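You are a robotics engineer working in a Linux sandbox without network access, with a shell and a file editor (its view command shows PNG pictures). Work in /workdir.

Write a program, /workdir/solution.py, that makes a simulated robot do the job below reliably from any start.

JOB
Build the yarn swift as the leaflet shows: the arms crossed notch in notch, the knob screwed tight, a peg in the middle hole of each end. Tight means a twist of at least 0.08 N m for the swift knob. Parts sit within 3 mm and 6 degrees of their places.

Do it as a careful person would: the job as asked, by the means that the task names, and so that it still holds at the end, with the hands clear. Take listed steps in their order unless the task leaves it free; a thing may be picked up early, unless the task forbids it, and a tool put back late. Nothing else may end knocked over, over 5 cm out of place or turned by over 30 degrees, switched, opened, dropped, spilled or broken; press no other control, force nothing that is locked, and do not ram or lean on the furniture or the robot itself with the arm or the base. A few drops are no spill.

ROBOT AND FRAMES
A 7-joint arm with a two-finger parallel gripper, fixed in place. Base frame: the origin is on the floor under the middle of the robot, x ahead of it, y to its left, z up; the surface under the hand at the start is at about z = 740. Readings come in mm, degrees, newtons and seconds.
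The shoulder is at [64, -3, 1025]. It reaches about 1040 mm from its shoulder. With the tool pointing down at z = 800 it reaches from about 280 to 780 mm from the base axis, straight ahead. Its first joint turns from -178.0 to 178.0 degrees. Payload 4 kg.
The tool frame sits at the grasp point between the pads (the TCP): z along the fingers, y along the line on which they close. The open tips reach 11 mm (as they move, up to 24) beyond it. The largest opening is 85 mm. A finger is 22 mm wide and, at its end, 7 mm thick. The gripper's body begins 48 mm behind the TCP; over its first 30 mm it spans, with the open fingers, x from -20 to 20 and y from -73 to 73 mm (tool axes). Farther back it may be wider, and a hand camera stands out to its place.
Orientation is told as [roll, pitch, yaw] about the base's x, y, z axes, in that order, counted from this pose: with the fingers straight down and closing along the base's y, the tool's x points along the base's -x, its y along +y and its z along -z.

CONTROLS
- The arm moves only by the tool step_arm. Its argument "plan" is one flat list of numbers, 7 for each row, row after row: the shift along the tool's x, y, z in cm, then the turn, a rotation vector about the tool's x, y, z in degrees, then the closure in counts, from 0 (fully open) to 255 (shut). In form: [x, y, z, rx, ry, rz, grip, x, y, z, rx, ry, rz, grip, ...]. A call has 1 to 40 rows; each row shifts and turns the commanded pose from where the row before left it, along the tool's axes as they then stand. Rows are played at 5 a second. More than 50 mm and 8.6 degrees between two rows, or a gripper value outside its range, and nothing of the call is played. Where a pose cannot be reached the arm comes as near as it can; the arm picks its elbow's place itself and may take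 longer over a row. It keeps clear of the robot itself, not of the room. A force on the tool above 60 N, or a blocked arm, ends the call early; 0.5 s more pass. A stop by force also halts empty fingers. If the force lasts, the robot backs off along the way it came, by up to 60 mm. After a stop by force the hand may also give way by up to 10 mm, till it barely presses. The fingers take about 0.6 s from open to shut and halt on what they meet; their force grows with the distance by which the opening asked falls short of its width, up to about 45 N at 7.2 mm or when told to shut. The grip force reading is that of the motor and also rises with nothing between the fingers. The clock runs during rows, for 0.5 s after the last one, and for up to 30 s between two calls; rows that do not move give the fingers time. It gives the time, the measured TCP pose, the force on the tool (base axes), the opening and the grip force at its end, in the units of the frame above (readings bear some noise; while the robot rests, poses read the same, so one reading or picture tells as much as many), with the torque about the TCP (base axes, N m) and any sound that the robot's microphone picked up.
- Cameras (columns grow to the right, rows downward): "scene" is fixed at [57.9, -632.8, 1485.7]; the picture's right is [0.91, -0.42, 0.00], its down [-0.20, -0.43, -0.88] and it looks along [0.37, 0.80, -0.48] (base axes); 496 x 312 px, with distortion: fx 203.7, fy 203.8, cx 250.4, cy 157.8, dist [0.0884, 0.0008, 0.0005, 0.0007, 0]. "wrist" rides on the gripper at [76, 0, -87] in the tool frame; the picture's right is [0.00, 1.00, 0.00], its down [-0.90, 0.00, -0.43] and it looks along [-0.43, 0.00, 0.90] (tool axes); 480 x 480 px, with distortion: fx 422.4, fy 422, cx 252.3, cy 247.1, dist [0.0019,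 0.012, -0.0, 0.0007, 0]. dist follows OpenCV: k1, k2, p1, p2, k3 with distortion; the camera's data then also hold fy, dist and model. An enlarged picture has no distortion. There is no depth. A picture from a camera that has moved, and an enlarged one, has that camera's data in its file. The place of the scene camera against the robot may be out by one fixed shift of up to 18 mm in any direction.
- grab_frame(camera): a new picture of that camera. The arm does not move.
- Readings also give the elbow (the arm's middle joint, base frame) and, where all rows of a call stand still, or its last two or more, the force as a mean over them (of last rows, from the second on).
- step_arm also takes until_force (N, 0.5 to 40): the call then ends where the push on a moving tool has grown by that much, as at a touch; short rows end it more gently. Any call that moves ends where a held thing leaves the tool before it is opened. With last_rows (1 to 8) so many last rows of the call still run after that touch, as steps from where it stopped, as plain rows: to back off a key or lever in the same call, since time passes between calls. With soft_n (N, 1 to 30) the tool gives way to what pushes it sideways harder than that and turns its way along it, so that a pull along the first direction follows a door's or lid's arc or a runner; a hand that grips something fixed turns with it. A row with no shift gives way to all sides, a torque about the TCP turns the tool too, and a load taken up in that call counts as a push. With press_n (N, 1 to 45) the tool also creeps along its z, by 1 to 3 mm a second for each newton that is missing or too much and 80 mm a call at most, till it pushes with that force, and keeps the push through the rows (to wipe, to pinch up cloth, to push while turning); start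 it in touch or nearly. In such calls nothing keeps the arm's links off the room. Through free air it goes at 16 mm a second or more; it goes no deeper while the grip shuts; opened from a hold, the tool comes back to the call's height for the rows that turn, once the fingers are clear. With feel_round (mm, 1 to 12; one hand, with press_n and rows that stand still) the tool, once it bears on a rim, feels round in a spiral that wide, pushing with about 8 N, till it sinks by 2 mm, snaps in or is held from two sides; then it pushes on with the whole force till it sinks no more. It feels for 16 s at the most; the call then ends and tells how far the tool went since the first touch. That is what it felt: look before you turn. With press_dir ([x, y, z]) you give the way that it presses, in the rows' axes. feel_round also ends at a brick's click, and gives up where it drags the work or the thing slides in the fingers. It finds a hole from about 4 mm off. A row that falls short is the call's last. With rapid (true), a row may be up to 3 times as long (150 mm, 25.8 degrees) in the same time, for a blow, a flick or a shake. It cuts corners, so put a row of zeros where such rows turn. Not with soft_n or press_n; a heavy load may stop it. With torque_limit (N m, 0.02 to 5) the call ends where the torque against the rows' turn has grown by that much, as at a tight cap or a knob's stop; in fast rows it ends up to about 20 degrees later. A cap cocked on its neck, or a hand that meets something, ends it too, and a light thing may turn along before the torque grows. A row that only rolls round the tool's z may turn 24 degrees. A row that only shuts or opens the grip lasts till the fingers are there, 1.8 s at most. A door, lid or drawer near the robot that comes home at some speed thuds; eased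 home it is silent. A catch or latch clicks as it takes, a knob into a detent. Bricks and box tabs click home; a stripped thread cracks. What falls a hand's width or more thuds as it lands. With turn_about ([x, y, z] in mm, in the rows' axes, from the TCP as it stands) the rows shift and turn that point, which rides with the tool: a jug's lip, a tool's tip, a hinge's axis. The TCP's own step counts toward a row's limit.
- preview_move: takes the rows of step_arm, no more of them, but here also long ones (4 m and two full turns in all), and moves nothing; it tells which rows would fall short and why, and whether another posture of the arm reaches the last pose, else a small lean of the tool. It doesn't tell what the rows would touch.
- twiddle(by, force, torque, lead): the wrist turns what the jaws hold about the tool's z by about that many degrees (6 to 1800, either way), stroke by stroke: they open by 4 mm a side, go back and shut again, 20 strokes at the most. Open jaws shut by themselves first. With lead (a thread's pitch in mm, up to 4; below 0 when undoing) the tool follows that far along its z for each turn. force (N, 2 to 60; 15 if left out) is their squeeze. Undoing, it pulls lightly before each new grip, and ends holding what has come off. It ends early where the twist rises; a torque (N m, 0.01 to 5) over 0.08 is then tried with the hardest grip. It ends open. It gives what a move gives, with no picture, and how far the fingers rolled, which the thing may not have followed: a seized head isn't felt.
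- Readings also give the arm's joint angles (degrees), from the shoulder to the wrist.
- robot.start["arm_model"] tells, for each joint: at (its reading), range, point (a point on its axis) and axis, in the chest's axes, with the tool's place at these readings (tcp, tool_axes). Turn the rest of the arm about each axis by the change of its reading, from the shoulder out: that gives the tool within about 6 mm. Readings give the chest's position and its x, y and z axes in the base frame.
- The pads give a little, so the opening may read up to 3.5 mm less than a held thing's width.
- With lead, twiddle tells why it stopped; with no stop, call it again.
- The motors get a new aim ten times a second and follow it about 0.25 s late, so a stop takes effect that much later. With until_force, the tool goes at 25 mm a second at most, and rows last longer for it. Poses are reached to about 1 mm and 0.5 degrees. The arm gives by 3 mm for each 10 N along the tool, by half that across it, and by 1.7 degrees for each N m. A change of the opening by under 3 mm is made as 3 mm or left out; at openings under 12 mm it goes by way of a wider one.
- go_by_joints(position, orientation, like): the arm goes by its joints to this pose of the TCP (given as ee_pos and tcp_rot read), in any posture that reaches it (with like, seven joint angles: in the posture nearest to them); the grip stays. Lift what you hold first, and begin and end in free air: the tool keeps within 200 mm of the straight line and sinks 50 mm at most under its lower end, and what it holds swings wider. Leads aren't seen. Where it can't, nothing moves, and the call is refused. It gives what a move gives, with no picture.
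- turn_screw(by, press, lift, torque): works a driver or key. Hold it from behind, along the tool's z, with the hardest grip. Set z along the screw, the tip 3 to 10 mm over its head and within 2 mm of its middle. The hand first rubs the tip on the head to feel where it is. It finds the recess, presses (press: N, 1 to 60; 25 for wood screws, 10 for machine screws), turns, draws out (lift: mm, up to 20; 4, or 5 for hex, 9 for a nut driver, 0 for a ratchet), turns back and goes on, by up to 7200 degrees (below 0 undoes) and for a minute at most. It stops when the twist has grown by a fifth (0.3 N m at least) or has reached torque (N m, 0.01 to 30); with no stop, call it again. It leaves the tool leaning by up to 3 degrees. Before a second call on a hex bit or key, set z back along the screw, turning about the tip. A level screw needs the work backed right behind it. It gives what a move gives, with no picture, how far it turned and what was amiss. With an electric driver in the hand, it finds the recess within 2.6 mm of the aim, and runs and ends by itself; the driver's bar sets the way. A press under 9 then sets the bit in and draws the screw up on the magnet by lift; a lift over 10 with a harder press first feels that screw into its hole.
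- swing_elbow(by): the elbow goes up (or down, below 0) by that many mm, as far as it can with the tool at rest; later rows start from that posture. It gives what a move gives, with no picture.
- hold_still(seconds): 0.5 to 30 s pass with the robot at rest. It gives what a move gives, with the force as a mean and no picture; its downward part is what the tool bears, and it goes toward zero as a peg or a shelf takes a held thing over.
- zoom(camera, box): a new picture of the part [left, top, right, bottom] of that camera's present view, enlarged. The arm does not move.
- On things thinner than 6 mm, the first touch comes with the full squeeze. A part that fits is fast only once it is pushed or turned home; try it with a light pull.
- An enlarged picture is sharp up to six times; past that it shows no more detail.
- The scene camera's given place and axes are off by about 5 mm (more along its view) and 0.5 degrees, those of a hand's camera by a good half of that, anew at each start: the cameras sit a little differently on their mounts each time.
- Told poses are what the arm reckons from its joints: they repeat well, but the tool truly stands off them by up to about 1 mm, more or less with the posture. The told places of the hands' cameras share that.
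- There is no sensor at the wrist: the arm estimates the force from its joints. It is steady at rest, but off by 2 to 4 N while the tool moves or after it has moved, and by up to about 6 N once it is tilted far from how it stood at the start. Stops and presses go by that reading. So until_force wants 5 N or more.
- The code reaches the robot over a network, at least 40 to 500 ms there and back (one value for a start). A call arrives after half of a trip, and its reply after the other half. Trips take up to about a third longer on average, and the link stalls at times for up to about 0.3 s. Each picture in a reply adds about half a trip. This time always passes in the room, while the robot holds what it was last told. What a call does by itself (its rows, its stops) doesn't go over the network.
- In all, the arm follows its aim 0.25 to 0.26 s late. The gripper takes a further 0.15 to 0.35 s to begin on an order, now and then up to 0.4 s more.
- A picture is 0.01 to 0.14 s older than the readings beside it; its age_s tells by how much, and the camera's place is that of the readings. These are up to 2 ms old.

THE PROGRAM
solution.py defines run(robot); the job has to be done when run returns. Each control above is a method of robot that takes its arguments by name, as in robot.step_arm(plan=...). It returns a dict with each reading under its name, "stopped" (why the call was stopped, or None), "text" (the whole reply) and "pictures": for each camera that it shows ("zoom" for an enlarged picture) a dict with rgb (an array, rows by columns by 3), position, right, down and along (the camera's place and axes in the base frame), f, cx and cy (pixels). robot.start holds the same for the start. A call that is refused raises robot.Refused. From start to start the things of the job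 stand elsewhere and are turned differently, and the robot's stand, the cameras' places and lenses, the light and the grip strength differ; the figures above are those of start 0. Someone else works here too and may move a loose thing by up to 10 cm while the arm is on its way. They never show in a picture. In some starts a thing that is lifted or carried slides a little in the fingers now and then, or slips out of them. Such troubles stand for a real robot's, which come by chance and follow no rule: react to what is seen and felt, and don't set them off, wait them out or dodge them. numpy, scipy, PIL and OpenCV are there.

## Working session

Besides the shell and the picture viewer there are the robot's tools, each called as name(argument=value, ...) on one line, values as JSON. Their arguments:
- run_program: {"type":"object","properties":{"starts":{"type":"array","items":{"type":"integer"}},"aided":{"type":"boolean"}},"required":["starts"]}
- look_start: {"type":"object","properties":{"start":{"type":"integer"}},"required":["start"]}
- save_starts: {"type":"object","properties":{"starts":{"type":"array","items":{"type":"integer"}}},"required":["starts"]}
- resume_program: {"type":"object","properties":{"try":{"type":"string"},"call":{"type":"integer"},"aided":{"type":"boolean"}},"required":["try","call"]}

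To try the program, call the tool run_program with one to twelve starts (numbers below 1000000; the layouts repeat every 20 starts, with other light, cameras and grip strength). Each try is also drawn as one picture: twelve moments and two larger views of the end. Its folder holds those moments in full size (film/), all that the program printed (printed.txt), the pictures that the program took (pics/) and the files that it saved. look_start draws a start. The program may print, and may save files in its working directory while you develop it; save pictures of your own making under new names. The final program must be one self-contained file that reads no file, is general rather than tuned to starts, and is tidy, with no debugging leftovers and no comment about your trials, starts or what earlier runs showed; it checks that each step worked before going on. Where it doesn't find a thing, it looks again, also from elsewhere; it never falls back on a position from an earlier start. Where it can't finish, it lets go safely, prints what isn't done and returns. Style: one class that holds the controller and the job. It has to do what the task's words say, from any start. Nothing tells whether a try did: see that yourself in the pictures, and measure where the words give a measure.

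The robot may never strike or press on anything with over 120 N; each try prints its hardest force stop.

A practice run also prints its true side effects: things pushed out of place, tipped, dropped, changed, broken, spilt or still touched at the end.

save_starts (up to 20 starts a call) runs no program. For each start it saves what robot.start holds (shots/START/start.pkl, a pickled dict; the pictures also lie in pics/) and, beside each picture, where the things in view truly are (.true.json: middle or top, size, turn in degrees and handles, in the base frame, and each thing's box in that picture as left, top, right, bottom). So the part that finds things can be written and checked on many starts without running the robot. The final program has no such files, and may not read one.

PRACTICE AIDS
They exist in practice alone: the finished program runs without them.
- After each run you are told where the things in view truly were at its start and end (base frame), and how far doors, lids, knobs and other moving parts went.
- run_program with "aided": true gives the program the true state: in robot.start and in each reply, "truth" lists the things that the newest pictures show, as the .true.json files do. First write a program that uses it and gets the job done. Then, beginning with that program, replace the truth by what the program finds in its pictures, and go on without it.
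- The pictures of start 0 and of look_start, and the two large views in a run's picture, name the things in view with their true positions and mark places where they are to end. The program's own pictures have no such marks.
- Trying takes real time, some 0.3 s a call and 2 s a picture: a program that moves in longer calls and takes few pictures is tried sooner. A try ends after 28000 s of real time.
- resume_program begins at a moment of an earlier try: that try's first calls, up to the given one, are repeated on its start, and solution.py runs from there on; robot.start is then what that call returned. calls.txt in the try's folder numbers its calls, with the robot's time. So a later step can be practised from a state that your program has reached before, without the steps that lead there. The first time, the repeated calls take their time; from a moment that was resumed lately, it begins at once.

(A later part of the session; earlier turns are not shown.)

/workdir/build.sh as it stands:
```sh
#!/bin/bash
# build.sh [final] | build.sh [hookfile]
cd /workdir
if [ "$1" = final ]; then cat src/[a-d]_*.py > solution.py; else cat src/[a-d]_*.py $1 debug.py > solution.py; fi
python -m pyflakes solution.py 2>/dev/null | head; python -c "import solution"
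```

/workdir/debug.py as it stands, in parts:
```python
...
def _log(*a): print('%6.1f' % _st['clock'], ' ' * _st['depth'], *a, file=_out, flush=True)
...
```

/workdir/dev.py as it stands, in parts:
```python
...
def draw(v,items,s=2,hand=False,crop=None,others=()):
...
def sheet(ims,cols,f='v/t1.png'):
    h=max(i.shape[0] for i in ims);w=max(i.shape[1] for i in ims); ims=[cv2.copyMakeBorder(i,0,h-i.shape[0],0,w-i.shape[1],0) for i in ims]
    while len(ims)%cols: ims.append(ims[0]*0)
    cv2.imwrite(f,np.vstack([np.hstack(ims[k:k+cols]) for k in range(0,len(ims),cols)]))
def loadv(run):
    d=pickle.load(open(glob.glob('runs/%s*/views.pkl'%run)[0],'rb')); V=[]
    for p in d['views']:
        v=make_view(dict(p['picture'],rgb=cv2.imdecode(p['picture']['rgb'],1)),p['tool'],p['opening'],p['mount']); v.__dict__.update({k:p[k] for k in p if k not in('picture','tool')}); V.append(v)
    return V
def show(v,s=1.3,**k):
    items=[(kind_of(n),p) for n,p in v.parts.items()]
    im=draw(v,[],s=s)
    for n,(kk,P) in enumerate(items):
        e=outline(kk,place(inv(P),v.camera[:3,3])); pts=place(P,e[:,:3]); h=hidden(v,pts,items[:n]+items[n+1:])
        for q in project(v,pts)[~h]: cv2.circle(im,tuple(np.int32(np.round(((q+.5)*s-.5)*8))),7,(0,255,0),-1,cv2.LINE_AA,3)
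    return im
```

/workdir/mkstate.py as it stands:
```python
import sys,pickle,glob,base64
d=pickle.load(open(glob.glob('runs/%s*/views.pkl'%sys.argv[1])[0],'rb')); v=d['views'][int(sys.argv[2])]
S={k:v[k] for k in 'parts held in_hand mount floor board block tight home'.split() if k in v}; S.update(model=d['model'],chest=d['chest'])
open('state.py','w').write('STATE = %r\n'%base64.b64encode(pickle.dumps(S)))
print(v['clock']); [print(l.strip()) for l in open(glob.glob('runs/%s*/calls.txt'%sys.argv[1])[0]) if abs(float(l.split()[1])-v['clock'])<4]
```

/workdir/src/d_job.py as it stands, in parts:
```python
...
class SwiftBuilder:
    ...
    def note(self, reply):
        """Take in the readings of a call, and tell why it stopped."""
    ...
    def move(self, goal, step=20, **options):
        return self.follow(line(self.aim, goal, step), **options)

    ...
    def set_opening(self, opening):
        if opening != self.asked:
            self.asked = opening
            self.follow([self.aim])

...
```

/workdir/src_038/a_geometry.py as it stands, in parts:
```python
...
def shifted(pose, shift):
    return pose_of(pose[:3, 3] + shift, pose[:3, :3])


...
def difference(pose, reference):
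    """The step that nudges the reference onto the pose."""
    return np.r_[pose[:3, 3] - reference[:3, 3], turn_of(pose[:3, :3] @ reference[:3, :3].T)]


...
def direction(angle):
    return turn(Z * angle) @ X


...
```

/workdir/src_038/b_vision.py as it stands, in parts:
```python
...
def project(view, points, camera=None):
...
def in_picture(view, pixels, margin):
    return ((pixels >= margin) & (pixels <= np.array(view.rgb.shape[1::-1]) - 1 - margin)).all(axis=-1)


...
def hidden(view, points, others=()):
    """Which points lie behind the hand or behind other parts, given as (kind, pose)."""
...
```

```bash
cd /workdir && cat an_peg2.py | head -30; python an_peg2.py 039 | cut -c1-260
```

```text
import sys,re,glob
for f in sorted(sum([glob.glob('runs/%s*/log.txt'%a) for a in sys.argv[1:]],[])):
    new=False
    for l in open(f):
        if re.match(r'\s*[\d.]+ +insert_peg',l):
            print(); print(f[5:17].split('/')[0],l.split()[0],l.split()[2][0],'%2s'%l.split()[4],end=' '); new=True
        m=re.search(r'LOOK \d+ <.*\|(\S+) (\S+)',l)
        if m and new: print('%4.0f %2.0f'%(float(m[1]),float(m[2])),end=''); new=False; first=True
        m=re.search(r'PEG rel r (\S+) t (\S+) z (\S+) mouth z (\S+) sc \S+ (.*)',l)
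        if m and float(m[3])<2.5: print('|%2.0f %4.1f %4.1f %4.1f%s'%(-float(m[3]),float(m[1]),float(m[2]),float(m[4]),'!'*int(max(eval(m[5]) or [0]))),end='')
print()

039_start0 439.1 u -1 -135 20|-1  0.1  0.1  0.9| 2  0.2 -0.7  0.4| 3  0.2 -0.4  0.7| 5 -0.5 -0.0  0.9| 8 -0.1 -0.4  0.5|11 -0.1  0.1  0.9|14  0.1 -0.1  0.7
039_start0 485.8 l  1 -135 15|-0  0.3 -0.2 -0.0| 1  0.2 -0.2  0.3| 3  0.4  0.5 -0.0| 5 -0.1 -0.1  0.0| 7 -0.1 -0.1  0.2|11  0.2 -0.0 -0.0|13  0.2 -0.3  0.4
039_start0 527.2 l -1 -135 15|-1 -0.2  0.3  0.0| 1  0.0  0.2 -0.1| 2 -0.1 -0.0  0.1| 4 -0.1 -0.0  0.1| 7 -0.1 -0.0 -0.1|11  0.5  0.2 -0.3|13  0.5  0.2 -0.1
039_start0 581.7 u  1  135 15|-0  0.8  0.3  0.3| 2  0.7  0.3  0.3| 3 -0.4 -0.1  0.6| 5 -0.4 -0.4  0.2| 8  0.2 -0.1  0.2|11  0.3 -0.2  0.3|13  0.2 -0.2  0.1
039_start11 455.9 u -1 -136 15|-0 -0.3  0.3  0.7| 1 -0.1  0.3 -0.1| 3  0.1  0.2  0.4| 5 -0.1  0.7  0.2| 8 -0.1  0.6  0.2|11  0.1 -0.4  0.6|13  0.1  0.2 -0.2
039_start11 497.4 l -1 -135 15|-1  0.1 -0.3  0.0| 0 -0.1  0.2  0.1| 3  0.2 -0.3  0.0| 5  0.1 -0.2 -0.3| 7 -0.1 -0.0  0.0|10 -0.1  0.0 -0.2|13 -0.1 -0.2 -0.1
039_start11 541.8 l  1 -135 15|-1 -0.0 -0.2  0.1| 1  0.3 -0.3 -0.0| 2 -0.0 -0.1  0.1| 4  0.3  0.2  0.2| 8  0.4 -0.0 -0.1|11  0.5 -0.7  0.3|13  0.3  0.4  0.4
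039_start12 606.2 u -1 -135 14|-1 -0.2  0.3  0.7| 1  0.2 -0.5  0.5| 3  0.1 -0.3  0.3| 4 -0.1  0.1  0.1| 7 -0.2  0.1 -0.4|10  0.0  0.1 -0.1|12  0.1  0.1 -0.7
039_start12 667.1 l -1 -135 15|-1  0.6 -0.2  0.3| 1 -0.2 -0.6 -0.4| 2 -0.3  0.0 -0.3| 4  0.3 -0.5 -0.1| 8  0.4 -0.4 -0.1|11  0.3 -0.5 -0.4|13  0.3 -0.3 -0.3
039_start12 729.7 l  1 -134 15|-1  0.0  0.1 -0.0| 1  0.1  0.0 -0.2| 2  0.1  0.1 -0.1| 4  0.2  0.1 -0.0| 7  0.1  0.2  0.0|11  0.2 -0.1 -0.1|13  0.3  0.4 -0.1
039_start12 787.2 u  1  135 15|-1  0.7 -0.4  0.1| 2 -0.2  0.3  0.4| 3 -0.2  0.0  0.3| 5 -0.2  0.0 -0.0| 7 -0.2  0.1  0.2|11  0.0  0.3  0.2|14  0.0 -0.4  0.0
039_start13 453.5 u -1 -134 15|-1  0.1 -0.3  0.4| 1  0.4 -0.4  0.2| 2 -0.3  0.1  0.3| 4  0.1 -0.1  0.1| 8  0.0 -0.1  0.1|10  0.1  0.1 -0.4|13  0.1 -0.4  0.1
039_start13 505.7 l -1 -134 15|-2  0.6 -0.0  0.1| 0 -0.5  0.2 -0.3| 2  0.3  0.0 -0.3| 4  0.3  0.0 -0.3| 7  0.4  0.1  0.1|10  0.4  0.1 -0.2|13  0.3  0.2 -0.0
039_start13 556.6 l  1 -134 15|-1  0.6 -0.1  0.1| 1 -0.4 -0.3 -0.0| 3  0.4  0.1 -0.1| 5  0.4  0.3  0.0| 7 -0.3  0.3  0.0|11 -0.2  0.1 -0.1|13 -0.2 -0.0 -0.1
039_start13 606.0 u  1  -44 15|-1  0.4 -0.2  0.5| 2 -0.3 -0.2  0.5| 0  0.1  4.7 -2.7!!!|-1 -0.4  1.3  0.5| 1 -0.5  0.2  0.5| 2  0.3  0.0  0.5| 5 -0.1  0.0  0.2| 8 -0.2 -0.1  0.2|11  0.2  0.1  0.3|13  0.3 -0.0  0.3
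039_start5 428.3 u -1 -135 25|-1  0.0 -0.0  0.1| 1  0.1 -0.0 -0.0| 1  0.0  0.1 -1.1| 5  0.0 -0.0  0.1| 7 -0.1  0.1 -0.5|10 -0.0  0.2 -0.3|11 -0.2 -0.0 -2.0| 9  0.2  0.5  1.6| 9  0.0 -0.3 -1.3!| 7  0.2  0.5  2.4!| 6  0.0  0.6 -0.8|10 -0.3  0.1  0.2|10 -0.3  0.2
039_start5 498.6 l -1 -135 15|-2  0.1  0.4 -0.2| 1  0.5  0.2 -0.3| 2  0.1 -0.0 -0.4| 4  0.1  0.0 -0.2| 7  0.1 -0.0 -0.2|10  0.1 -0.1 -0.4|13  0.0 -0.2 -0.2
039_start5 547.2 l  1 -135 15|-1  0.2 -0.0 -0.1| 1  0.3 -0.2 -0.2| 2  0.2 -0.0 -0.2| 4 -0.2  0.4 -0.1| 8 -0.1  0.4 -0.0|10 -0.0  0.5 -0.2|14  0.0 -0.1 -0.0
039_start5 585.1 u  1  135 15|-1 -0.8 -0.6  0.1| 1 -0.1 -0.1 -0.0| 2 -0.4 -0.1  0.0| 5 -0.4 -0.1  0.1| 8 -0.4 -0.5  0.0|10 -0.0 -0.2  0.1|13  0.0 -0.2  0.2
039_start7 430.3 u -1 -134 20|-1  0.4  0.5  0.3| 2 -0.1 -0.1  0.2| 2  0.2 -0.3  0.2| 5  0.2 -0.3  0.1| 7 -0.2 -0.2 -0.1|10 -0.0 -0.2 -0.0|13 -0.1  0.9  0.1
039_start7 483.9 l -1 -134 15|-1  0.5 -0.6 -0.4| 0 -0.3 -0.7 -0.3| 2 -0.2 -0.5 -0.3| 4 -0.3  0.1 -0.3| 7 -0.2  0.1 -0.1|10 -0.2 -0.2 -0.6|12 -0.1  0.3 -0.4
039_start7 539.1 l  1 -134 15|-1  0.1 -0.3 -0.2| 1  0.1 -0.4 -0.2| 3 -0.3  0.5 -0.2| 5 -0.3  0.4 -0.4| 7  0.1  0.2  0.3|10  0.1  0.2 -0.2|13  0.1 -0.1  0.0
039_start7 592.9 u  1 -153 25
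039_start7 716.4 u  1  -61 15|-1  0.1 -0.1 -0.0| 2 -0.3  0.1 -0.1| 3  0.3  0.3  0.4| 5 -0.1  0.0 -0.1| 7  0.2 -0.2  0.2|11  0.1 -0.2 -0.1|13 -0.1 -0.3  0.2
```

```bash
cd /workdir && for s in 11 13; do echo == $s; grep -n "!!\|thud\|fit_peg\|look_round" runs/039_start$s/log.txt | cut -c1-200; done
```

```text
== 11
262: 441.1  fit_peg upper arm -1
344: 483.2  fit_peg lower arm -1
426: 527.9  fit_peg lower arm 1
504: 566.5    STOP  thud, thud [478.7, 423.4, 868.4] [0.4, 0.6, 0.4] 
509: 568.1  !! fit_peg RuntimeError('the fourth peg does not stand in its hole') 
512: 573.5  look_round
607: 690.6   !! find LookupError('the foot is nowhere to be seen') Traceback (most recent call last):
== 13
224: 438.2  fit_peg upper arm -1
306: 486.9  fit_peg lower arm -1
388: 541.3  fit_peg lower arm 1
470: 588.3  fit_peg upper arm 1
523: 627.0    STOP  thud, thud, thud [410.3, 211.6, 880.3] [-1.9, -0.7, 0.4] 
571: 646.9  !! fit_peg RuntimeError('something was heard to fall') 
574: 656.9  look_round
641: 709.0  fit_peg upper arm -1
659: 709.0    !! uncover LookupError("the fourth peg is out of the hand's reach") Traceback (most recent call last):
```

```bash
cd /workdir && sed -n 470,612p runs/039_start11/log.txt | cut -c1-190
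```

```text
 553.9     check_hold .
 553.9       in hand [-18.52   0.3   69.88] [ 14.8   -0.11 -55.36] sc 0.73 w 16.3 err [-0.4 -0.3  1.9] tilt 0 yaw -60.0
 553.9      PEG rel r 0.29 t -0.34 z -0.99 mouth z -0.02 sc 0.17 [0, 0]
 555.6    sight_hole lower arm 1 3 .
 555.6     LOOK 99 <478.9 423.7 879.1|-135.3 15.3 0.2> 
 555.6     LOOK 100 <478.9 423.7 879.1|-135.3 15.3 0.2> 115
 555.6     check_hold .
 555.6       in hand [-18.44   0.23  69.83] [ 14.79  -0.08 -55.36] sc 0.73 w 16.3 err [-0.7 -0.2  1.9] tilt 0 yaw -60.0
 555.6      PEG rel r -0.01 t -0.14 z -2.09 mouth z 0.06 sc 0.98 [0, 0]
 557.5    sight_hole lower arm 1 3 .
 557.5     LOOK 101 <479.1 423.8 877.2|-135.3 14.7 -0.1> 
 557.5     LOOK 102 <479.1 423.8 877.2|-135.3 14.7 -0.1> 115
 557.5     check_hold .
 557.5       in hand [-18.36   0.18  69.94] [ 14.71  -0.04 -55.38] sc 0.74 w 16.3 err [-0.7 -0.2  1.9] tilt 0 yaw -60.0
 557.5      PEG rel r 0.27 t 0.19 z -4.18 mouth z 0.16 sc 0.14 [0, 0]
 559.6    sight_hole lower arm 1 3 .
 559.6     LOOK 103 <479.0 424.0 873.3|-135.3 14.6 -0.1> 
 559.6     LOOK 104 <479.0 424.0 873.3|-135.3 14.6 -0.1> 115
 559.6     check_hold .
 559.6       in hand [-18.28   0.14  69.91] [ 14.68  -0.02 -55.39] sc 0.72 w 16.3 err [-0.8  0.   2. ] tilt 1 yaw -60.0
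 559.6      PEG rel r 0.42 t -0.01 z -7.75 mouth z -0.12 sc 0.13 [0, 0]
 561.5    sight_hole lower arm 1 3 .
 561.5     LOOK 105 <479.2 423.9 870.8|-134.8 14.7 -0.1> 
 561.5     LOOK 106 <479.2 423.9 870.8|-134.8 14.7 -0.1> 115
 561.5     check_hold .
 561.5       in hand [-17.41  -0.06  70.01] [ 14.25   0.09 -55.5 ] sc 0.73 w 16.3 err [-0.3  0.4  1.7] tilt 1 yaw -60.0
 561.5      PEG rel r 0.50 t -0.68 z -10.52 mouth z 0.26 sc 0.21 [0, 0]
 563.4    sight_hole lower arm 1 3 .
 563.4     LOOK 107 <478.8 423.2 868.6|-134.8 14.7 -0.1> 
 563.4     LOOK 108 <478.8 423.2 868.6|-134.8 14.7 -0.1> 115
 563.4     check_hold .
 563.4       in hand [-18.38   0.17  69.76] [ 14.79  -0.04 -55.36] sc 0.76 w 16.3 err [-0.   0.2  2.5] tilt 0 yaw -60.0
 563.4      PEG rel r 0.31 t 0.42 z -12.87 mouth z 0.41 sc 0.14 [0, 0]
 563.4   release
 566.5    STOP  thud, thud [478.7, 423.4, 868.4] [0.4, 0.6, 0.4] 
 568.1    LOOK 109 <478.9 423.7 938.5|-134.7 14.5 0.1> 
 568.1     = .
 568.1   refit fourth peg . . 4
 568.1     = False sc 0.10 n 159 [478.3  422.61 796.45] ax [ 0.22  0.14 57.3 ] h -14.4 err [154.5 -64.3  46.5] tilt 0 yaw -45.0
 568.1  !! fit_peg RuntimeError('the fourth peg does not stand in its hole') 
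 568.1  let_go
 569.0   unwind
 573.5  look_round
 575.9   LOOK 110 <565.3 298.9 1057.0|-148.9 25.0 0.1> 
 578.8   LOOK 111 <451.4 414.5 1057.0|-132.8 25.0 0.3> 
 582.6   LOOK 112 <681.1 183.8 1055.8|-162.8 24.8 -0.1> 
 582.6   refit foot . . 5
 582.6     = False sc 0.49 n 32 [586.54 318.27 750.92] ax [-0.  -0.  57.3] h 0.0 err [0.5 0.3 1.9] tilt 0 yaw -45.0
 582.6   find foot
 585.5    LOOK 113 <566.2 299.5 1106.3|-148.9 25.2 -0.2> 
 585.5    rough foot 1 0.02 [533.96 410.61 751.02] ax [-0.01  0.02 57.3 ] h 0.0
 585.5    rough foot 1 0.15 [668.04 355.24 751.01] ax [-0.05  0.   57.3 ] h 0.0
 585.5    rough foot 1 0.04 [639.8  218.61 750.93] ax [-0.    0.01 57.3 ] h 0.0
 585.5    rough foot 1 0.50 [585.21 319.02 751.7 ] ax [ 0.  -0.  57.3] h 0.0
 585.5    rough foot 1 0.50 [585.21 319.02 751.7 ] ax [ 0.  -0.  57.3] h 0.0
 585.5    confirm foot .
 588.2     LOOK 114 <564.4 300.5 1002.7|-148.9 25.2 -0.2> 
 591.5     LOOK 115 <534.6 214.5 971.9|-118.7 50.1 0.0> 
 591.5     rough foot 2 0.47 [585.89 318.34 750.99] ax [ 0.12  0.05 57.3 ] h 0.0
 591.5     rough foot 2 0.47 [585.92 318.39 750.68] ax [ 0.19  0.09 57.3 ] h 0.0
 591.5      = False sc 0.47 n 59
 594.9    LOOK 116 <516.1 250.6 1106.9|-150.5 24.9 0.1> 
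 594.9    rough foot 1 0.03 [543.78 419.13 751.01] ax [-0.01 -0.   57.3 ] h -0.0
 594.9    rough foot 1 0.05 [645.68 254.7  751.01] ax [ 0.   -0.01 57.3 ] h -0.0
 594.9    rough foot 1 0.13 [511.   287.2  750.99] ax [ 0.05  0.01 57.3 ] h -0.0
 594.9    rough foot 1 0.50 [585.91 318.31 751.78] ax [-0.03 -0.06 57.3 ] h 0.0
 594.9    rough foot 1 0.50 [585.91 318.3  751.78] ax [-0.02 -0.06 57.3 ] h 0.0
 598.0    LOOK 117 <630.8 362.1 1106.2|-147.4 25.1 0.0> 
 598.0    rough foot 1 0.08 [534.9  401.35 750.87] ax [ 0.04 -0.08 57.3 ] h 0.0
 598.0    rough foot 1 0.14 [666.27 363.3  750.88] ax [-0.02 -0.06 57.3 ] h -0.0
 598.0    rough foot 1 0.07 [640.26 237.69 750.84] ax [ 0.01  0.01 57.3 ] h -0.0
 598.0    rough foot 1 0.48 [584.8  318.99 751.41] ax [ 0.01  0.03 57.3 ] h 0.0
 598.0    rough foot 1 0.48 [584.8  318.99 751.41] ax [ 0.01  0.03 57.3 ] h 0.0
 601.5    LOOK 118 <403.6 365.6 1107.0|-132.5 25.1 0.1> 
 601.5    rough foot 1 0.07 [296.87 410.31 750.9 ] ax [-0.11 -0.03 57.3 ] h -0.0
 601.5    rough foot 1 0.13 [513.56 274.15 750.83] ax [ 0.02  0.03 57.3 ] h -0.0
 601.5    rough foot 1 0.10 [543.82 397.29 750.96] ax [-0.04 -0.04 57.3 ] h -0.0
 601.5    rough foot 1 0.48 [585.85 316.96 750.75] ax [ 0.04 -0.08 57.3 ] h 0.0
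 601.5    rough foot 1 0.48 [585.86 316.96 750.74] ax [ 0.04 -0.08 57.3 ] h 0.0
 605.6    LOOK 119 <631.2 135.6 1107.5|-165.8 25.1 0.2> 
 605.6    rough foot 1 0.23 [591.22 262.99 750.87] ax [-0.01  0.01 57.3 ] h -0.0
 605.6    rough foot 1 0.36 [589.05 321.68 750.79] ax [-0.07  0.08 57.3 ] h 0.0
 605.6    rough foot 1 0.36 [589.05 321.68 750.79] ax [-0.07  0.08 57.3 ] h 0.0
 610.0    LOOK 120 <517.3 479.0 1106.8|-133.4 24.9 0.2> 
 610.0    rough foot 1 0.14 [534.62 403.85 751.05] ax [ 0.2   0.32 57.3 ] h -0.0
 610.0    rough foot 1 0.40 [583.04 320.54 751.3 ] ax [-0.01  0.05 57.3 ] h 0.0
 610.0    rough foot 1 0.40 [583.04 320.55 751.3 ] ax [-0.    0.05 57.3 ] h 0.0
 614.0    LOOK 121 <746.6 245.4 1105.9|-159.8 24.7 -0.1> 
 614.0    rough foot 1 0.20 [635.45 256.49 750.95] ax [-0.28 -0.01 57.3 ] h -0.0
 614.0    rough foot 1 0.54 [584.81 320.33 750.53] ax [-0.11 -0.03 57.3 ] h 0.0
 614.0    rough foot 1 0.54 [584.8  320.33 750.52] ax [-0.11 -0.03 57.3 ] h 0.0
 619.2    LOOK 122 <298.8 477.7 1106.2|-116.0 25.0 -0.2> 
 619.2    rough foot 1 0.16 [444.58 429.8  750.81] ax [-0.05  0.06 57.3 ] h 0.0
 619.2    rough foot 1 0.07 [287.59 414.2  750.91] ax [-0.02 -0.01 57.3 ] h -0.0
 619.2    rough foot 1 0.04 [449.12 570.27 751.1 ] ax [-0.01 -0.01 57.3 ] h -0.0
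 625.5    LOOK 123 <742.3 26.7 1106.9|-177.3 24.9 -0.2> 
 631.5    LOOK 124 <409.4 589.9 1105.2|-120.3 25.1 0.2> 
 631.5    rough foot 1 0.15 [273.19 569.13 740.01] ax [ 0.02  0.01 57.3 ] h -0.0
 631.5    rough foot 1 0.06 [456.83 579.37 750.93] ax [-0.02 -0.03 57.3 ] h -0.0
 631.5    rough foot 1 0.11 [389.53 425.06 751.  ] ax [ 0.01  0.01 57.3 ] h -0.0
 637.4    LOOK 125 <784.7 122.8 1093.9|-169.7 36.9 0.2> 
 642.6    LOOK 126 <572.3 371.8 981.2|-69.2 4.8 0.2> 
 642.6    rough foot 1 0.16 [543.93 399.46 750.78] ax [-0.06 -0.05 57.3 ] h -0.0
 642.6    rough foot 1 0.22 [665.2  365.82 750.74] ax [-0.09 -0.12 57.3 ] h -0.0
 642.6    rough foot 1 0.24 [521.87 271.83 750.92] ax [-0.01 -0.26 57.3 ] h -0.0
 642.6    rough foot 1 0.46 [585.76 316.82 750.64] ax [ 0.06 -0.11 57.3 ] h 0.0
 642.6    rough foot 1 0.46 [585.76 316.82 750.64] ax [ 0.06 -0.11 57.3 ] h 0.0
 645.1    LOOK 127 <523.9 321.8 981.6|-70.4 4.9 0.1> 
 645.1    rough foot 1 0.14 [539.55 391.33 750.66] ax [ 0.05  0.01 57.3 ] h -0.0
 645.1    rough foot 1 0.04 [637.71 242.66 750.77] ax [-0.01  0.02 57.3 ] h 0.0
 645.1    rough foot 1 0.25 [511.52 260.29 751.06] ax [ 0.2  -0.18 57.3 ] h 0.0
 645.1    rough foot 1 0.48 [585.87 317.76 751.57] ax [-0.06 -0.05 57.3 ] h 0.0
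 645.1    rough foot 1 0.48 [585.87 317.76 751.57] ax [-0.06 -0.05 57.3 ] h 0.0
 648.0    LOOK 128 <656.8 386.7 988.6|-91.9 17.2 -0.2> 
 648.0    rough foot 1 0.18 [672.95 367.7  750.8 ] ax [ 0.  -0.  57.3] h 0.0
 648.0    rough foot 1 0.04 [547.66 414.99 750.76] ax [ 0.06  0.02 57.3 ] h -0.0
 648.0    rough foot 1 0.50 [585.02 318.15 751.06] ax [-0.03 -0.05 57.3 ] h 0.0
 648.0    rough foot 1 0.50 [585.03 318.15 751.05] ax [-0.03 -0.05 57.3 ] h 0.0
 651.8    LOOK 129 <388.8 437.0 981.7|-52.8 5.1 0.1> 
 651.8    rough foot 1 0.18 [559.38 396.58 750.86] ax [ 0.09 -0.16 57.3 ] h 0.0
 651.8    rough foot 1 0.22 [538.41 259.55 750.98] ax [ 0.02 -0.   57.3 ] h 0.0
 651.8    rough foot 1 0.03 [290.3  416.99 750.72] ax [-0.02 -0.06 57.3 ] h -0.0
 656.0    LOOK 130 <657.7 203.3 982.7|-86.1 5.1 0.1> 
 656.0    rough foot 1 0.09 [637.66 234.78 750.75] ax [-0.05 -0.04 57.3 ] h -0.0
 660.6    LOOK 131 <444.3 554.1 965.2|-28.1 -7.2 0.0> 
 660.6    rough foot 1 0.08 [419.94 430.64 750.37] ax [-0.03  0.12 57.3 ] h 0.0
 660.6    rough foot 1 0.07 [450.73 569.6  750.76] ax [-0.07  0.02 57.3 ] h 0.0
 660.6    rough foot 1 0.12 [543.72 453.11 751.14] ax [-0.18 -0.19 57.3 ] h -0.0
 665.7    LOOK 132 <763.6 216.4 984.7|-104.7 28.9 0.3> 
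 665.7    rough foot 1 0.09 [650.22 372.83 750.76] ax [-0.   -0.01 57.3 ] h -0.0
 671.5    LOOK 133 <263.9 540.5 982.4|-35.9 5.1 0.0> 
 671.5    rough foot 1 0.04 [276.86 433.99 751.22] ax [ 0.03 -0.   57.3 ] h 0.0
 671.5    rough foot 1 0.11 [435.62 439.87 750.61] ax [-0.02  0.01 57.3 ] h 0.0
 678.0    LOOK 134 <775.5 35.1 988.2|-122.6 16.8 -0.1> 
 684.3    LOOK 135 <420.5 622.4 987.4|-65.1 16.9 0.0> 
 684.3    rough foot 1 0.03 [491.48 512.5  750.77] ax [ 0.02  0.03 57.3 ] h -0.0
 690.6    LOOK 136 <851.6 113.5 985.0|-139.8 29.1 0.3> 
 690.6   !! find LookupError('the foot is nowhere to be seen') Traceback (most recent call last):
  File "solution.py", line 1668, in g
    try: r = f(self, *a, **k)
             ~^^^^^^^^^^^^^^^
  File "solution.py", line 1019, in find
    raise LookupError(f"the {name} is nowhere to be seen")
```

```bash
cd /workdir && cat > t.py <<'E'
from dev import *
V=loadv('039_start11')
sheet([show(V[i],1.1) for i in (104,106,108,107,109,110)],3)
for i in (106,108,109): print(i,[(t['name'][6:],t['centre'],t['tilt'],t['yaw']) for t in V[i].truth if 'swift' in t['name'] and 'board' not in t['name']])
E
python t.py; python mkstate.py 039_start11 108; grep -n "mount" runs/039_start*/log.txt | cut -c1-150;  grep -n "def insert_peg" -A32 src_031/d_job.py | cut -c1-150
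```

```text
106 [('arm', [586.0, 318.0, 798.0], 0, -45.0), ('arm', [586.0, 318.0, 798.0], 180, 45.0), ('peg', [693.0, 213.0, 845.0], 0, -77.0), ('peg', [324.0, 487.0, 802.0], 0, -45.0), ('peg', [693.0, 424.0, 845.0], 0, -77.0), ('peg', [480.0, 424.0, 849.0], 1, -60.0), ('knob', [586.0, 318.0, 822.0], 0, -133.0), ('foot', [586.0, 318.0, 785.0], 0, -45.0), ('wift leaflet', [772.0, 542.0, 873.0], 0, -41.0)]
108 [('arm', [586.0, 318.0, 798.0], 0, -44.0), ('arm', [586.0, 318.0, 798.0], 180, 45.0), ('peg', [693.0, 213.0, 845.0], 0, -77.0), ('peg', [324.0, 487.0, 802.0], 0, -45.0), ('peg', [693.0, 424.0, 845.0], 0, -77.0), ('peg', [479.0, 423.0, 846.0], 0, -60.0), ('knob', [586.0, 318.0, 822.0], 0, -133.0), ('foot', [586.0, 318.0, 785.0], 0, -45.0), ('wift leaflet', [772.0, 542.0, 873.0], 0, -41.0)]
109 [('arm', [586.0, 318.0, 798.0], 0, -17.0), ('arm', [586.0, 318.0, 798.0], 180, 75.0), ('peg', [727.0, 320.0, 757.0], 90, 74.0), ('peg', [324.0, 487.0, 802.0], 0, -45.0), ('peg', [717.0, 438.0, 748.0], 90, -121.0), ('peg', [467.0, 232.0, 757.0], 90, 70.0), ('knob', [586.0, 318.0, 822.0], 0, -134.0), ('foot', [586.0, 318.0, 785.0], 0, -45.0), ('wift leaflet', [772.0, 542.0, 873.0], 0, -41.0)]
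563.4
257 559.6 s step_arm
258 559.6 s grab_frame
259 559.7 s zoom
260 561.5 s step_arm
261 561.5 s grab_frame
262 561.6 s zoom
263 563.4 s step_arm
264 563.4 s grab_frame
265 563.5 s zoom
266 565.4 s step_arm
267 566.5 s step_arm
runs/039_start0/log.txt:68:  59.5     mount [ 77.88   0.3  -88.58] 748.7129484454284
runs/039_start11/log.txt:104: 101.8     mount [ 70.89  -4.6  -81.9 ] 750.9143642317948
runs/039_start12/log.txt:156: 179.8     mount [ 77.83  -2.46 -90.67] 748.7194466864532
runs/039_start13/log.txt:58:  57.0     mount [ 79.72   3.11 -89.94] 749.4071777308113
runs/039_start5/log.txt:63:  53.2     mount [ 77.62   0.42 -86.74] 748.7741201449545
runs/039_start7/log.txt:58:  54.9     mount [ 79.48  -0.68 -90.49] 748.8878948729231
```

View /workdir/v/t1.png

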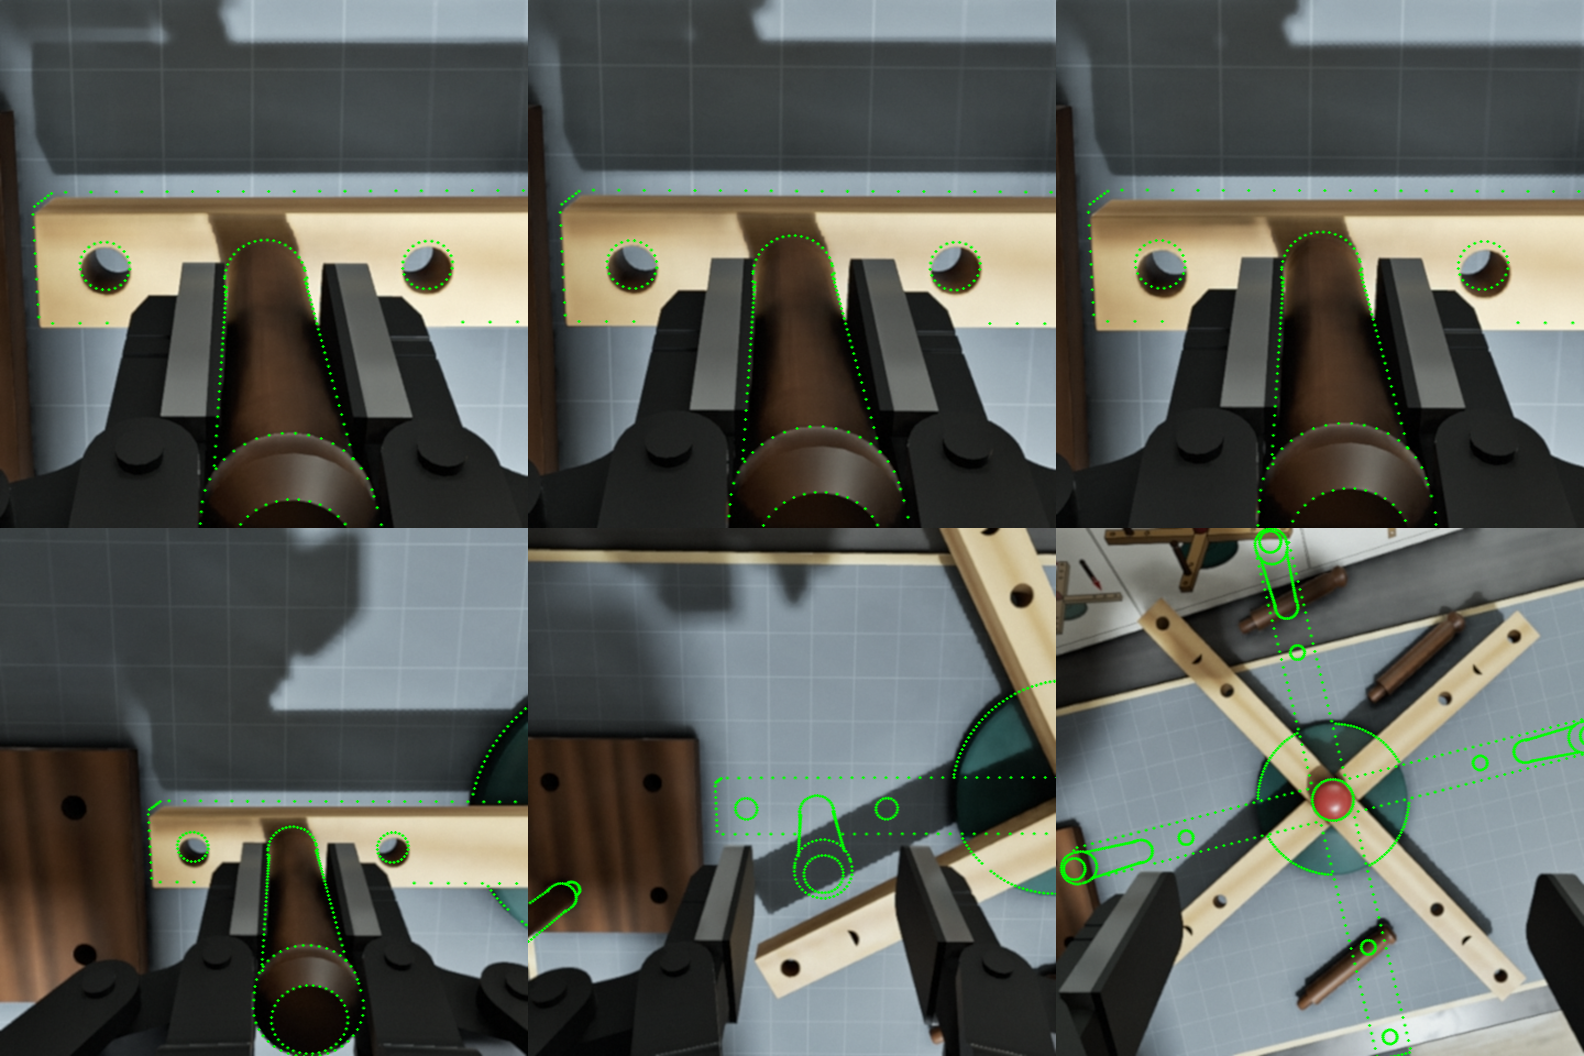

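```bash
cd /workdir && cat > h_x.py <<'E'
LIMIT=1600
def T(b,tag):
    d=b.robot.grab_frame(camera='wrist'); _st['truth']=d.get('truth') or _st['truth']
    print(tag,'%.1f'%d['clock'],d['ee_pos'],d['grip_width'],d['ft_force'],d.get('heard'),[(t['centre'],t['tilt'],t['yaw']) for t in d['truth'] if t['name'] in('swift arm','swift peg')])
def HOOK(b):
    T(b,'start'); b.held=None
    b.set_opening(b.opening+5); T(b,'+5')
    b.robot.hold_still(seconds=1); T(b,'wait')
    b.set_opening(38); T(b,'38')
    return True
E
./build.sh "state.py h_x.py"
```

```text
(no output)
```

resume_program(try="039_start11", call=265, aided=true)

```text
start 11: the program ran to its end; ended at 564 s after 2 calls; force stops 0; side effects: swift peg is still touched; picture: runs/040_start11/film.png
truly, at the start (base frame, mm): swift arm middle [466.0, 197.0, 758.0], turned -45.0 degrees; swift arm middle [506.0, 238.0, 758.0], turned -45.0 degrees; swift peg middle [367.0, 445.0, 802.0], turned -45.0 degrees; swift peg middle [324.0, 487.0, 802.0], turned -45.0 degrees; swift peg middle [416.0, 494.0, 802.0], turned -45.0 degrees; swift peg middle [374.0, 537.0, 802.0], turned -45.0 degrees; swift knob middle [726.0, 93.0, 762.0], turned 144.0 degrees; yarn swift project board middle [561.0, 293.0, 752.0], turned -45.0 degrees; swift foot middle [586.0, 318.0, 785.0], turned -45.0 degrees
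truly, at the end (base frame, mm): swift arm middle [586.0, 318.0, 798.0], turned -44.0 degrees; swift arm middle [586.0, 318.0, 798.0], turned 45.0 degrees; swift peg middle [693.0, 213.0, 845.0], turned -77.0 degrees; swift peg middle [324.0, 487.0, 802.0], turned -45.0 degrees; swift peg middle [693.0, 424.0, 845.0], turned -77.0 degrees; swift peg middle [479.0, 423.0, 846.0], turned -60.0 degrees; yarn swift project board middle [561.0, 293.0, 752.0], turned -45.0 degrees; swift foot middle [586.0, 318.0, 785.0], turned -45.0 degrees; yarn swift leaflet middle [772.0, 542.0, 873.0], turned -41.0 degrees
CRASH
```

```bash
cd /workdir && tail -5 runs/040_start11/log.txt | cut -c1-200; sed -i "s/'%.1f'%d\['clock'\],d\['ee_pos'\],d\['grip_width'\],d\['ft_force'\],d.get('heard'),/_st['clock'],b.tool[:3,3],b.opening,b.force,/" h_x.py; ./build.sh "state.py h_x.py"
```

```text
    print(tag,'%.1f'%d['clock'],d['ee_pos'],d['grip_width'],d['ft_force'],d.get('heard'),[(t['centre'],t['tilt'],t['yaw']) for t in d['truth'] if t['name'] in('swift arm','swift peg')])
                     ~^^^^^^^^^
KeyError: 'clock'

 563.5  cpu 0.825496383
```

resume_program(try="039_start11", call=265, aided=true)

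```text
start 11: the program ran to its end; ended at 568 s after 8 calls; force stops 0; side effects: none; picture: runs/041_start11/film.png
truly, at the start (base frame, mm): swift arm middle [466.0, 197.0, 758.0], turned -45.0 degrees; swift arm middle [506.0, 238.0, 758.0], turned -45.0 degrees; swift peg middle [367.0, 445.0, 802.0], turned -45.0 degrees; swift peg middle [324.0, 487.0, 802.0], turned -45.0 degrees; swift peg middle [416.0, 494.0, 802.0], turned -45.0 degrees; swift peg middle [374.0, 537.0, 802.0], turned -45.0 degrees; swift knob middle [726.0, 93.0, 762.0], turned 144.0 degrees; yarn swift project board middle [561.0, 293.0, 752.0], turned -45.0 degrees; swift foot middle [586.0, 318.0, 785.0], turned -45.0 degrees
truly, at the end (base frame, mm): swift arm middle [586.0, 318.0, 798.0], turned -44.0 degrees; swift arm middle [586.0, 318.0, 798.0], turned 45.0 degrees; swift peg middle [693.0, 213.0, 845.0], turned -77.0 degrees; swift peg middle [324.0, 487.0, 802.0], turned -45.0 degrees; swift peg middle [693.0, 424.0, 845.0], turned -77.0 degrees; swift peg middle [479.0, 423.0, 845.0], turned -59.0 degrees; yarn swift project board middle [561.0, 293.0, 752.0], turned -45.0 degrees; swift foot middle [586.0, 318.0, 785.0], turned -45.0 degrees; yarn swift leaflet middle [772.0, 542.0, 873.0], turned -41.0 degrees
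start 563.5 [478.8 423.5 868.2] 16.3 [0.7, 0.3, 0.5] [([586.0, 318.0, 798.0], 0, -44.0), ([586.0, 318.0, 798.0], 180, 45.0), ([693.0, 213.0, 845.0], 0, -77.0), ([324.0, 487.0, 802.0], 0, -45.0), ([693.0, 424.0, 845.0], 0, -77.0), ([479.0, 423.0, 846.0], 0, -60.0)]
+5 565.1 [478.8 423.6 868. ] 21.1 [1.0, 0.0, 0.2] [([586.0, 318.0, 798.0], 0, -44.0), ([586.0, 318.0, 798.0], 180, 45.0), ([693.0, 213.0, 845.0], 0, -77.0), ([324.0, 487.0, 802.0], 0, -45.0), ([693.0, 424.0, 845.0], 0, -77.0), ([479.0, 423.0, 845.0], 0, -59.0)]
wait 565.1 [478.8 423.6 868. ] 21.1 [1.0, 0.0, 0.2] [([586.0, 318.0, 798.0], 0, -44.0), ([586.0, 318.0, 798.0], 180, 45.0), ([693.0, 213.0, 845.0], 0, -77.0), ([324.0, 487.0, 802.0], 0, -45.0), ([693.0, 424.0, 845.0], 0, -77.0), ([479.0, 423.0, 845.0], 0, -59.0)]
38 568.0 [478.8 423.6 868. ] 38.1 [0.9, 0.3, 0.1] [([586.0, 318.0, 798.0], 0, -44.0), ([586.0, 318.0, 798.0], 180, 45.0), ([693.0, 213.0, 845.0], 0, -77.0), ([324.0, 487.0, 802.0], 0, -45.0), ([693.0, 424.0, 845.0], 0, -77.0), ([479.0, 423.0, 845.0], 0, -59.0)]
```

```bash
cd /workdir && cat > h_x.py <<'E'
LIMIT=1600
def T(b,tag):
    d=b.robot.grab_frame(camera='wrist'); _st['truth']=d.get('truth') or _st['truth']
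    print(tag,_st['clock'],b.tool[:3,3],b.opening,b.force,[(t['centre'],t['tilt'],t['yaw']) for t in d['truth'] if t['name'] in('swift arm','swift peg')])
def HOOK(b):
    T(b,'start'); b.held=None
    b.note(b.robot.hold_still(seconds=1)); T(b,'wait')
    return True
E
./build.sh "state.py h_x.py"
```

```text
(no output)
```

resume_program(try="039_start11", call=266, aided=true)

```text
start 11: the program ran to its end; ended at 567 s after 4 calls; force stops 0; side effects: none; picture: runs/042_start11/film.png
truly, at the start (base frame, mm): swift arm middle [466.0, 197.0, 758.0], turned -45.0 degrees; swift arm middle [506.0, 238.0, 758.0], turned -45.0 degrees; swift peg middle [367.0, 445.0, 802.0], turned -45.0 degrees; swift peg middle [324.0, 487.0, 802.0], turned -45.0 degrees; swift peg middle [416.0, 494.0, 802.0], turned -45.0 degrees; swift peg middle [374.0, 537.0, 802.0], turned -45.0 degrees; swift knob middle [726.0, 93.0, 762.0], turned 144.0 degrees; yarn swift project board middle [561.0, 293.0, 752.0], turned -45.0 degrees; swift foot middle [586.0, 318.0, 785.0], turned -45.0 degrees
truly, at the end (base frame, mm): swift arm middle [586.0, 318.0, 798.0], turned -17.0 degrees; swift arm middle [586.0, 318.0, 798.0], turned 75.0 degrees; swift peg middle [324.0, 487.0, 802.0], turned -45.0 degrees; swift peg middle [717.0, 438.0, 748.0], turned -121.0 degrees; swift peg middle [464.0, 199.0, 757.0], turned -104.0 degrees; yarn swift project board middle [561.0, 293.0, 752.0], turned -45.0 degrees; swift foot middle [586.0, 318.0, 785.0], turned -45.0 degrees; yarn swift leaflet middle [772.0, 542.0, 873.0], turned -41.0 degrees
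start 565.4 [478.7 423.6 868. ] 21.1 [0.4, 0.4, 0.8] [([586.0, 317.0, 799.0], 2, -32.0), ([587.0, 317.0, 799.0], 177, 58.0), ([724.0, 307.0, 757.0], 90, 74.0), ([324.0, 487.0, 802.0], 0, -45.0), ([702.0, 432.0, 940.0], 59, -83.0), ([460.0, 398.0, 846.0], 2, -31.0)]
wait 567.1 [478.7 423.6 868. ] 21.1 [0.5, 0.2, 0.6] [([586.0, 318.0, 798.0], 0, -17.0), ([586.0, 318.0, 798.0], 180, 75.0), ([727.0, 320.0, 757.0], 90, 74.0), ([324.0, 487.0, 802.0], 0, -45.0), ([717.0, 438.0, 748.0], 90, -121.0), ([465.0, 203.0, 757.0], 90, -104.0)]
```

```bash
cd /workdir && cat > h_x.py <<'E'
LIMIT=5000
def TT(b):
    d=b.robot.zoom(camera='scene',box=[0,0,496,312]) if 0 else b.robot.grab_frame(camera='wrist'); _st['truth']=d.get('truth') or _st['truth']
    A=[t for t in d['truth'] if t['name']=='swift arm']; P=[t for t in d['truth'] if t['name']=='swift peg']
    return ' '.join('%d/%d'%(t['yaw'],min(t['tilt'],180-t['tilt'])) for t in A)+' | '+' '.join('%d,%d,%d/%d'%(*t['centre'],t['tilt']) for t in P if t['centre'][2]!=802), P
def HOOK(b):
    rng=np.random.default_rng(1); b.held=None; home=b.tool.copy(); u=direction(135); t=direction(45)
    for k in range(60):
        b.set_opening(21.3); s,P=TT(b); _log('open ',k,s)
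        if not any(norm(np.array(p['centre'])-(479,423,845))<6 for p in P): break
        b.move(home,1); b.set_opening(0)
        r,tt=rng.uniform(-.6,.6),rng.uniform(-1,1)
        b.move(shifted(home,Z*1+u*r+t*tt),1); _log('held r %.2f t %.2f'%(r,tt),difference(b.tool,home)[:3]@np.c_[u,t,Z],b.force)
    return True
E
./build.sh "state.py h_x.py"
```

```text
(no output)
```

resume_program(try="039_start11", call=265, aided=true)

```text
start 11: the program ran to its end; ended at 565 s after 3 calls; force stops 0; side effects: none; picture: runs/043_start11/film.png
truly, at the start (base frame, mm): swift arm middle [466.0, 197.0, 758.0], turned -45.0 degrees; swift arm middle [506.0, 238.0, 758.0], turned -45.0 degrees; swift peg middle [367.0, 445.0, 802.0], turned -45.0 degrees; swift peg middle [324.0, 487.0, 802.0], turned -45.0 degrees; swift peg middle [416.0, 494.0, 802.0], turned -45.0 degrees; swift peg middle [374.0, 537.0, 802.0], turned -45.0 degrees; swift knob middle [726.0, 93.0, 762.0], turned 144.0 degrees; yarn swift project board middle [561.0, 293.0, 752.0], turned -45.0 degrees; swift foot middle [586.0, 318.0, 785.0], turned -45.0 degrees
truly, at the end (base frame, mm): swift arm middle [587.0, 318.0, 799.0], turned -26.0 degrees; swift arm middle [586.0, 318.0, 799.0], turned 63.0 degrees; swift peg middle [324.0, 487.0, 802.0], turned -45.0 degrees; swift peg middle [655.0, 448.0, 850.0], turned -91.0 degrees; swift peg middle [456.0, 383.0, 850.0], turned -25.0 degrees; yarn swift project board middle [561.0, 293.0, 752.0], turned -45.0 degrees; swift foot middle [586.0, 318.0, 785.0], turned -45.0 degrees; yarn swift leaflet middle [772.0, 542.0, 873.0], turned -41.0 degrees
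```

```bash
cd /workdir && ls runs/043_start11/film; cat runs/043_start11/calls.txt | tail -5; python -c "
import cv2,glob
print([cv2.imread(f).shape for f in sorted(glob.glob('runs/043_start11/film/*.png'))])"
```

```text
00_563s.png
01_563s.png
02_563s.png
03_563s.png
04_563s.png
05_563s.png
06_565s.png
07_565s.png
08_565s.png
09_565s.png
10_565s.png
11_565s.png
264 563.4 s grab_frame
265 563.5 s zoom
266 563.6 s grab_frame
267 565.1 s step_arm
268 565.1 s grab_frame
[(400, 640, 3), (400, 640, 3), (400, 640, 3), (400, 640, 3), (400, 640, 3), (400, 640, 3), (400, 640, 3), (400, 640, 3), (400, 640, 3), (400, 640, 3), (400, 640, 3), (400, 640, 3)]
```

View /workdir/runs/043_start11/film.png

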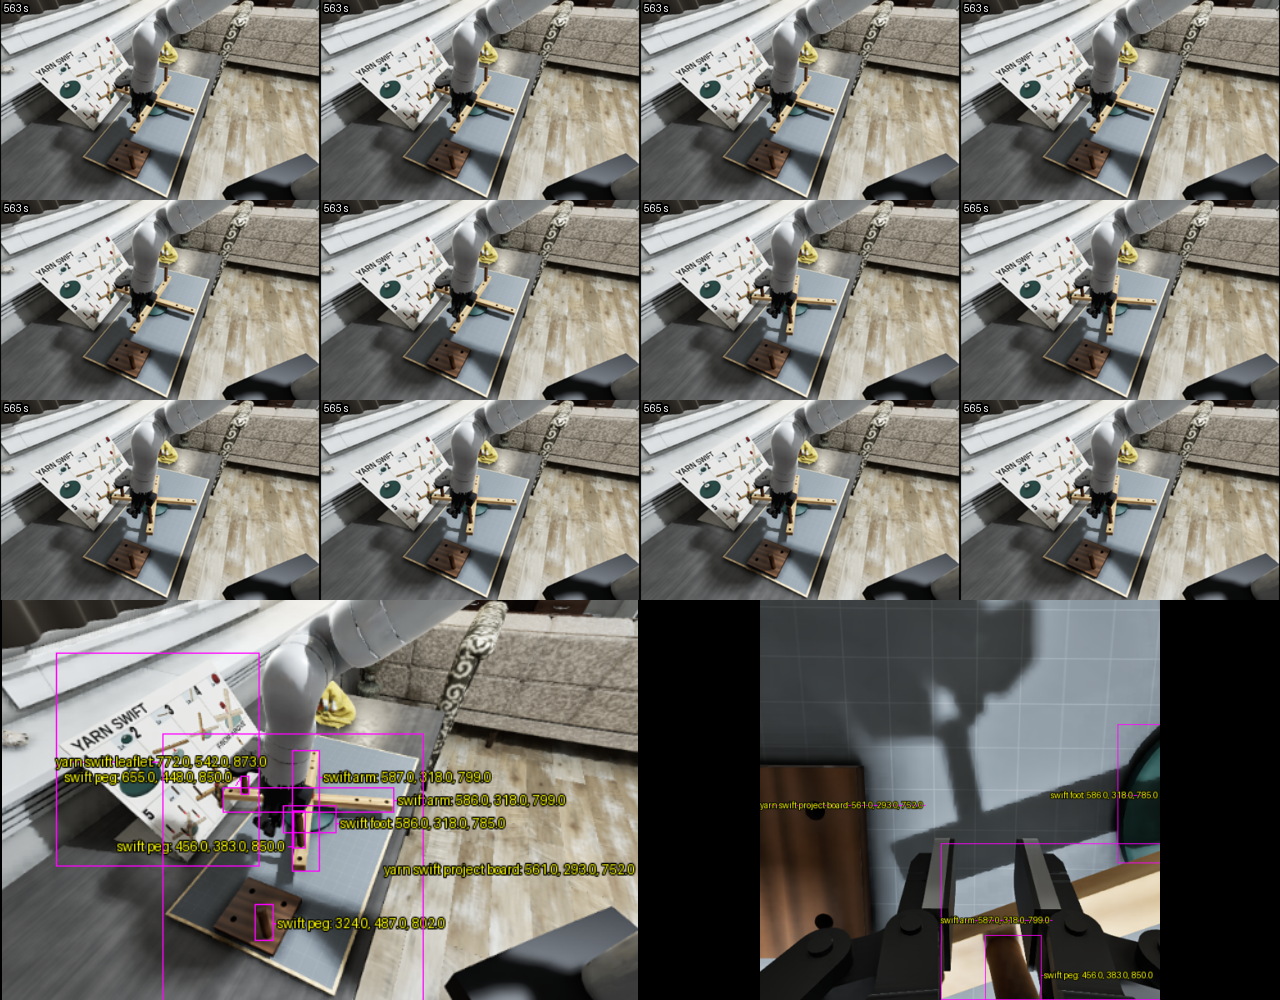

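```bash
cd /workdir && cat > t.py <<'E'
from dev import *
V=loadv('039_start11')
ims=[]
for i in (114,115,126,127):
    v=V[i]
    for ang in (-17,75,163,255):
        p=np.array([586,318,807.])+150*direction(ang)
        q=project(v,p)
        if in_picture(v,q,15) and not hidden(v,p[None])[0]: ims.append(draw(v,[],s=5,crop=(p,150)))
sheet(ims[:10],5)
E
python t.py
```

```text
(no output)
```

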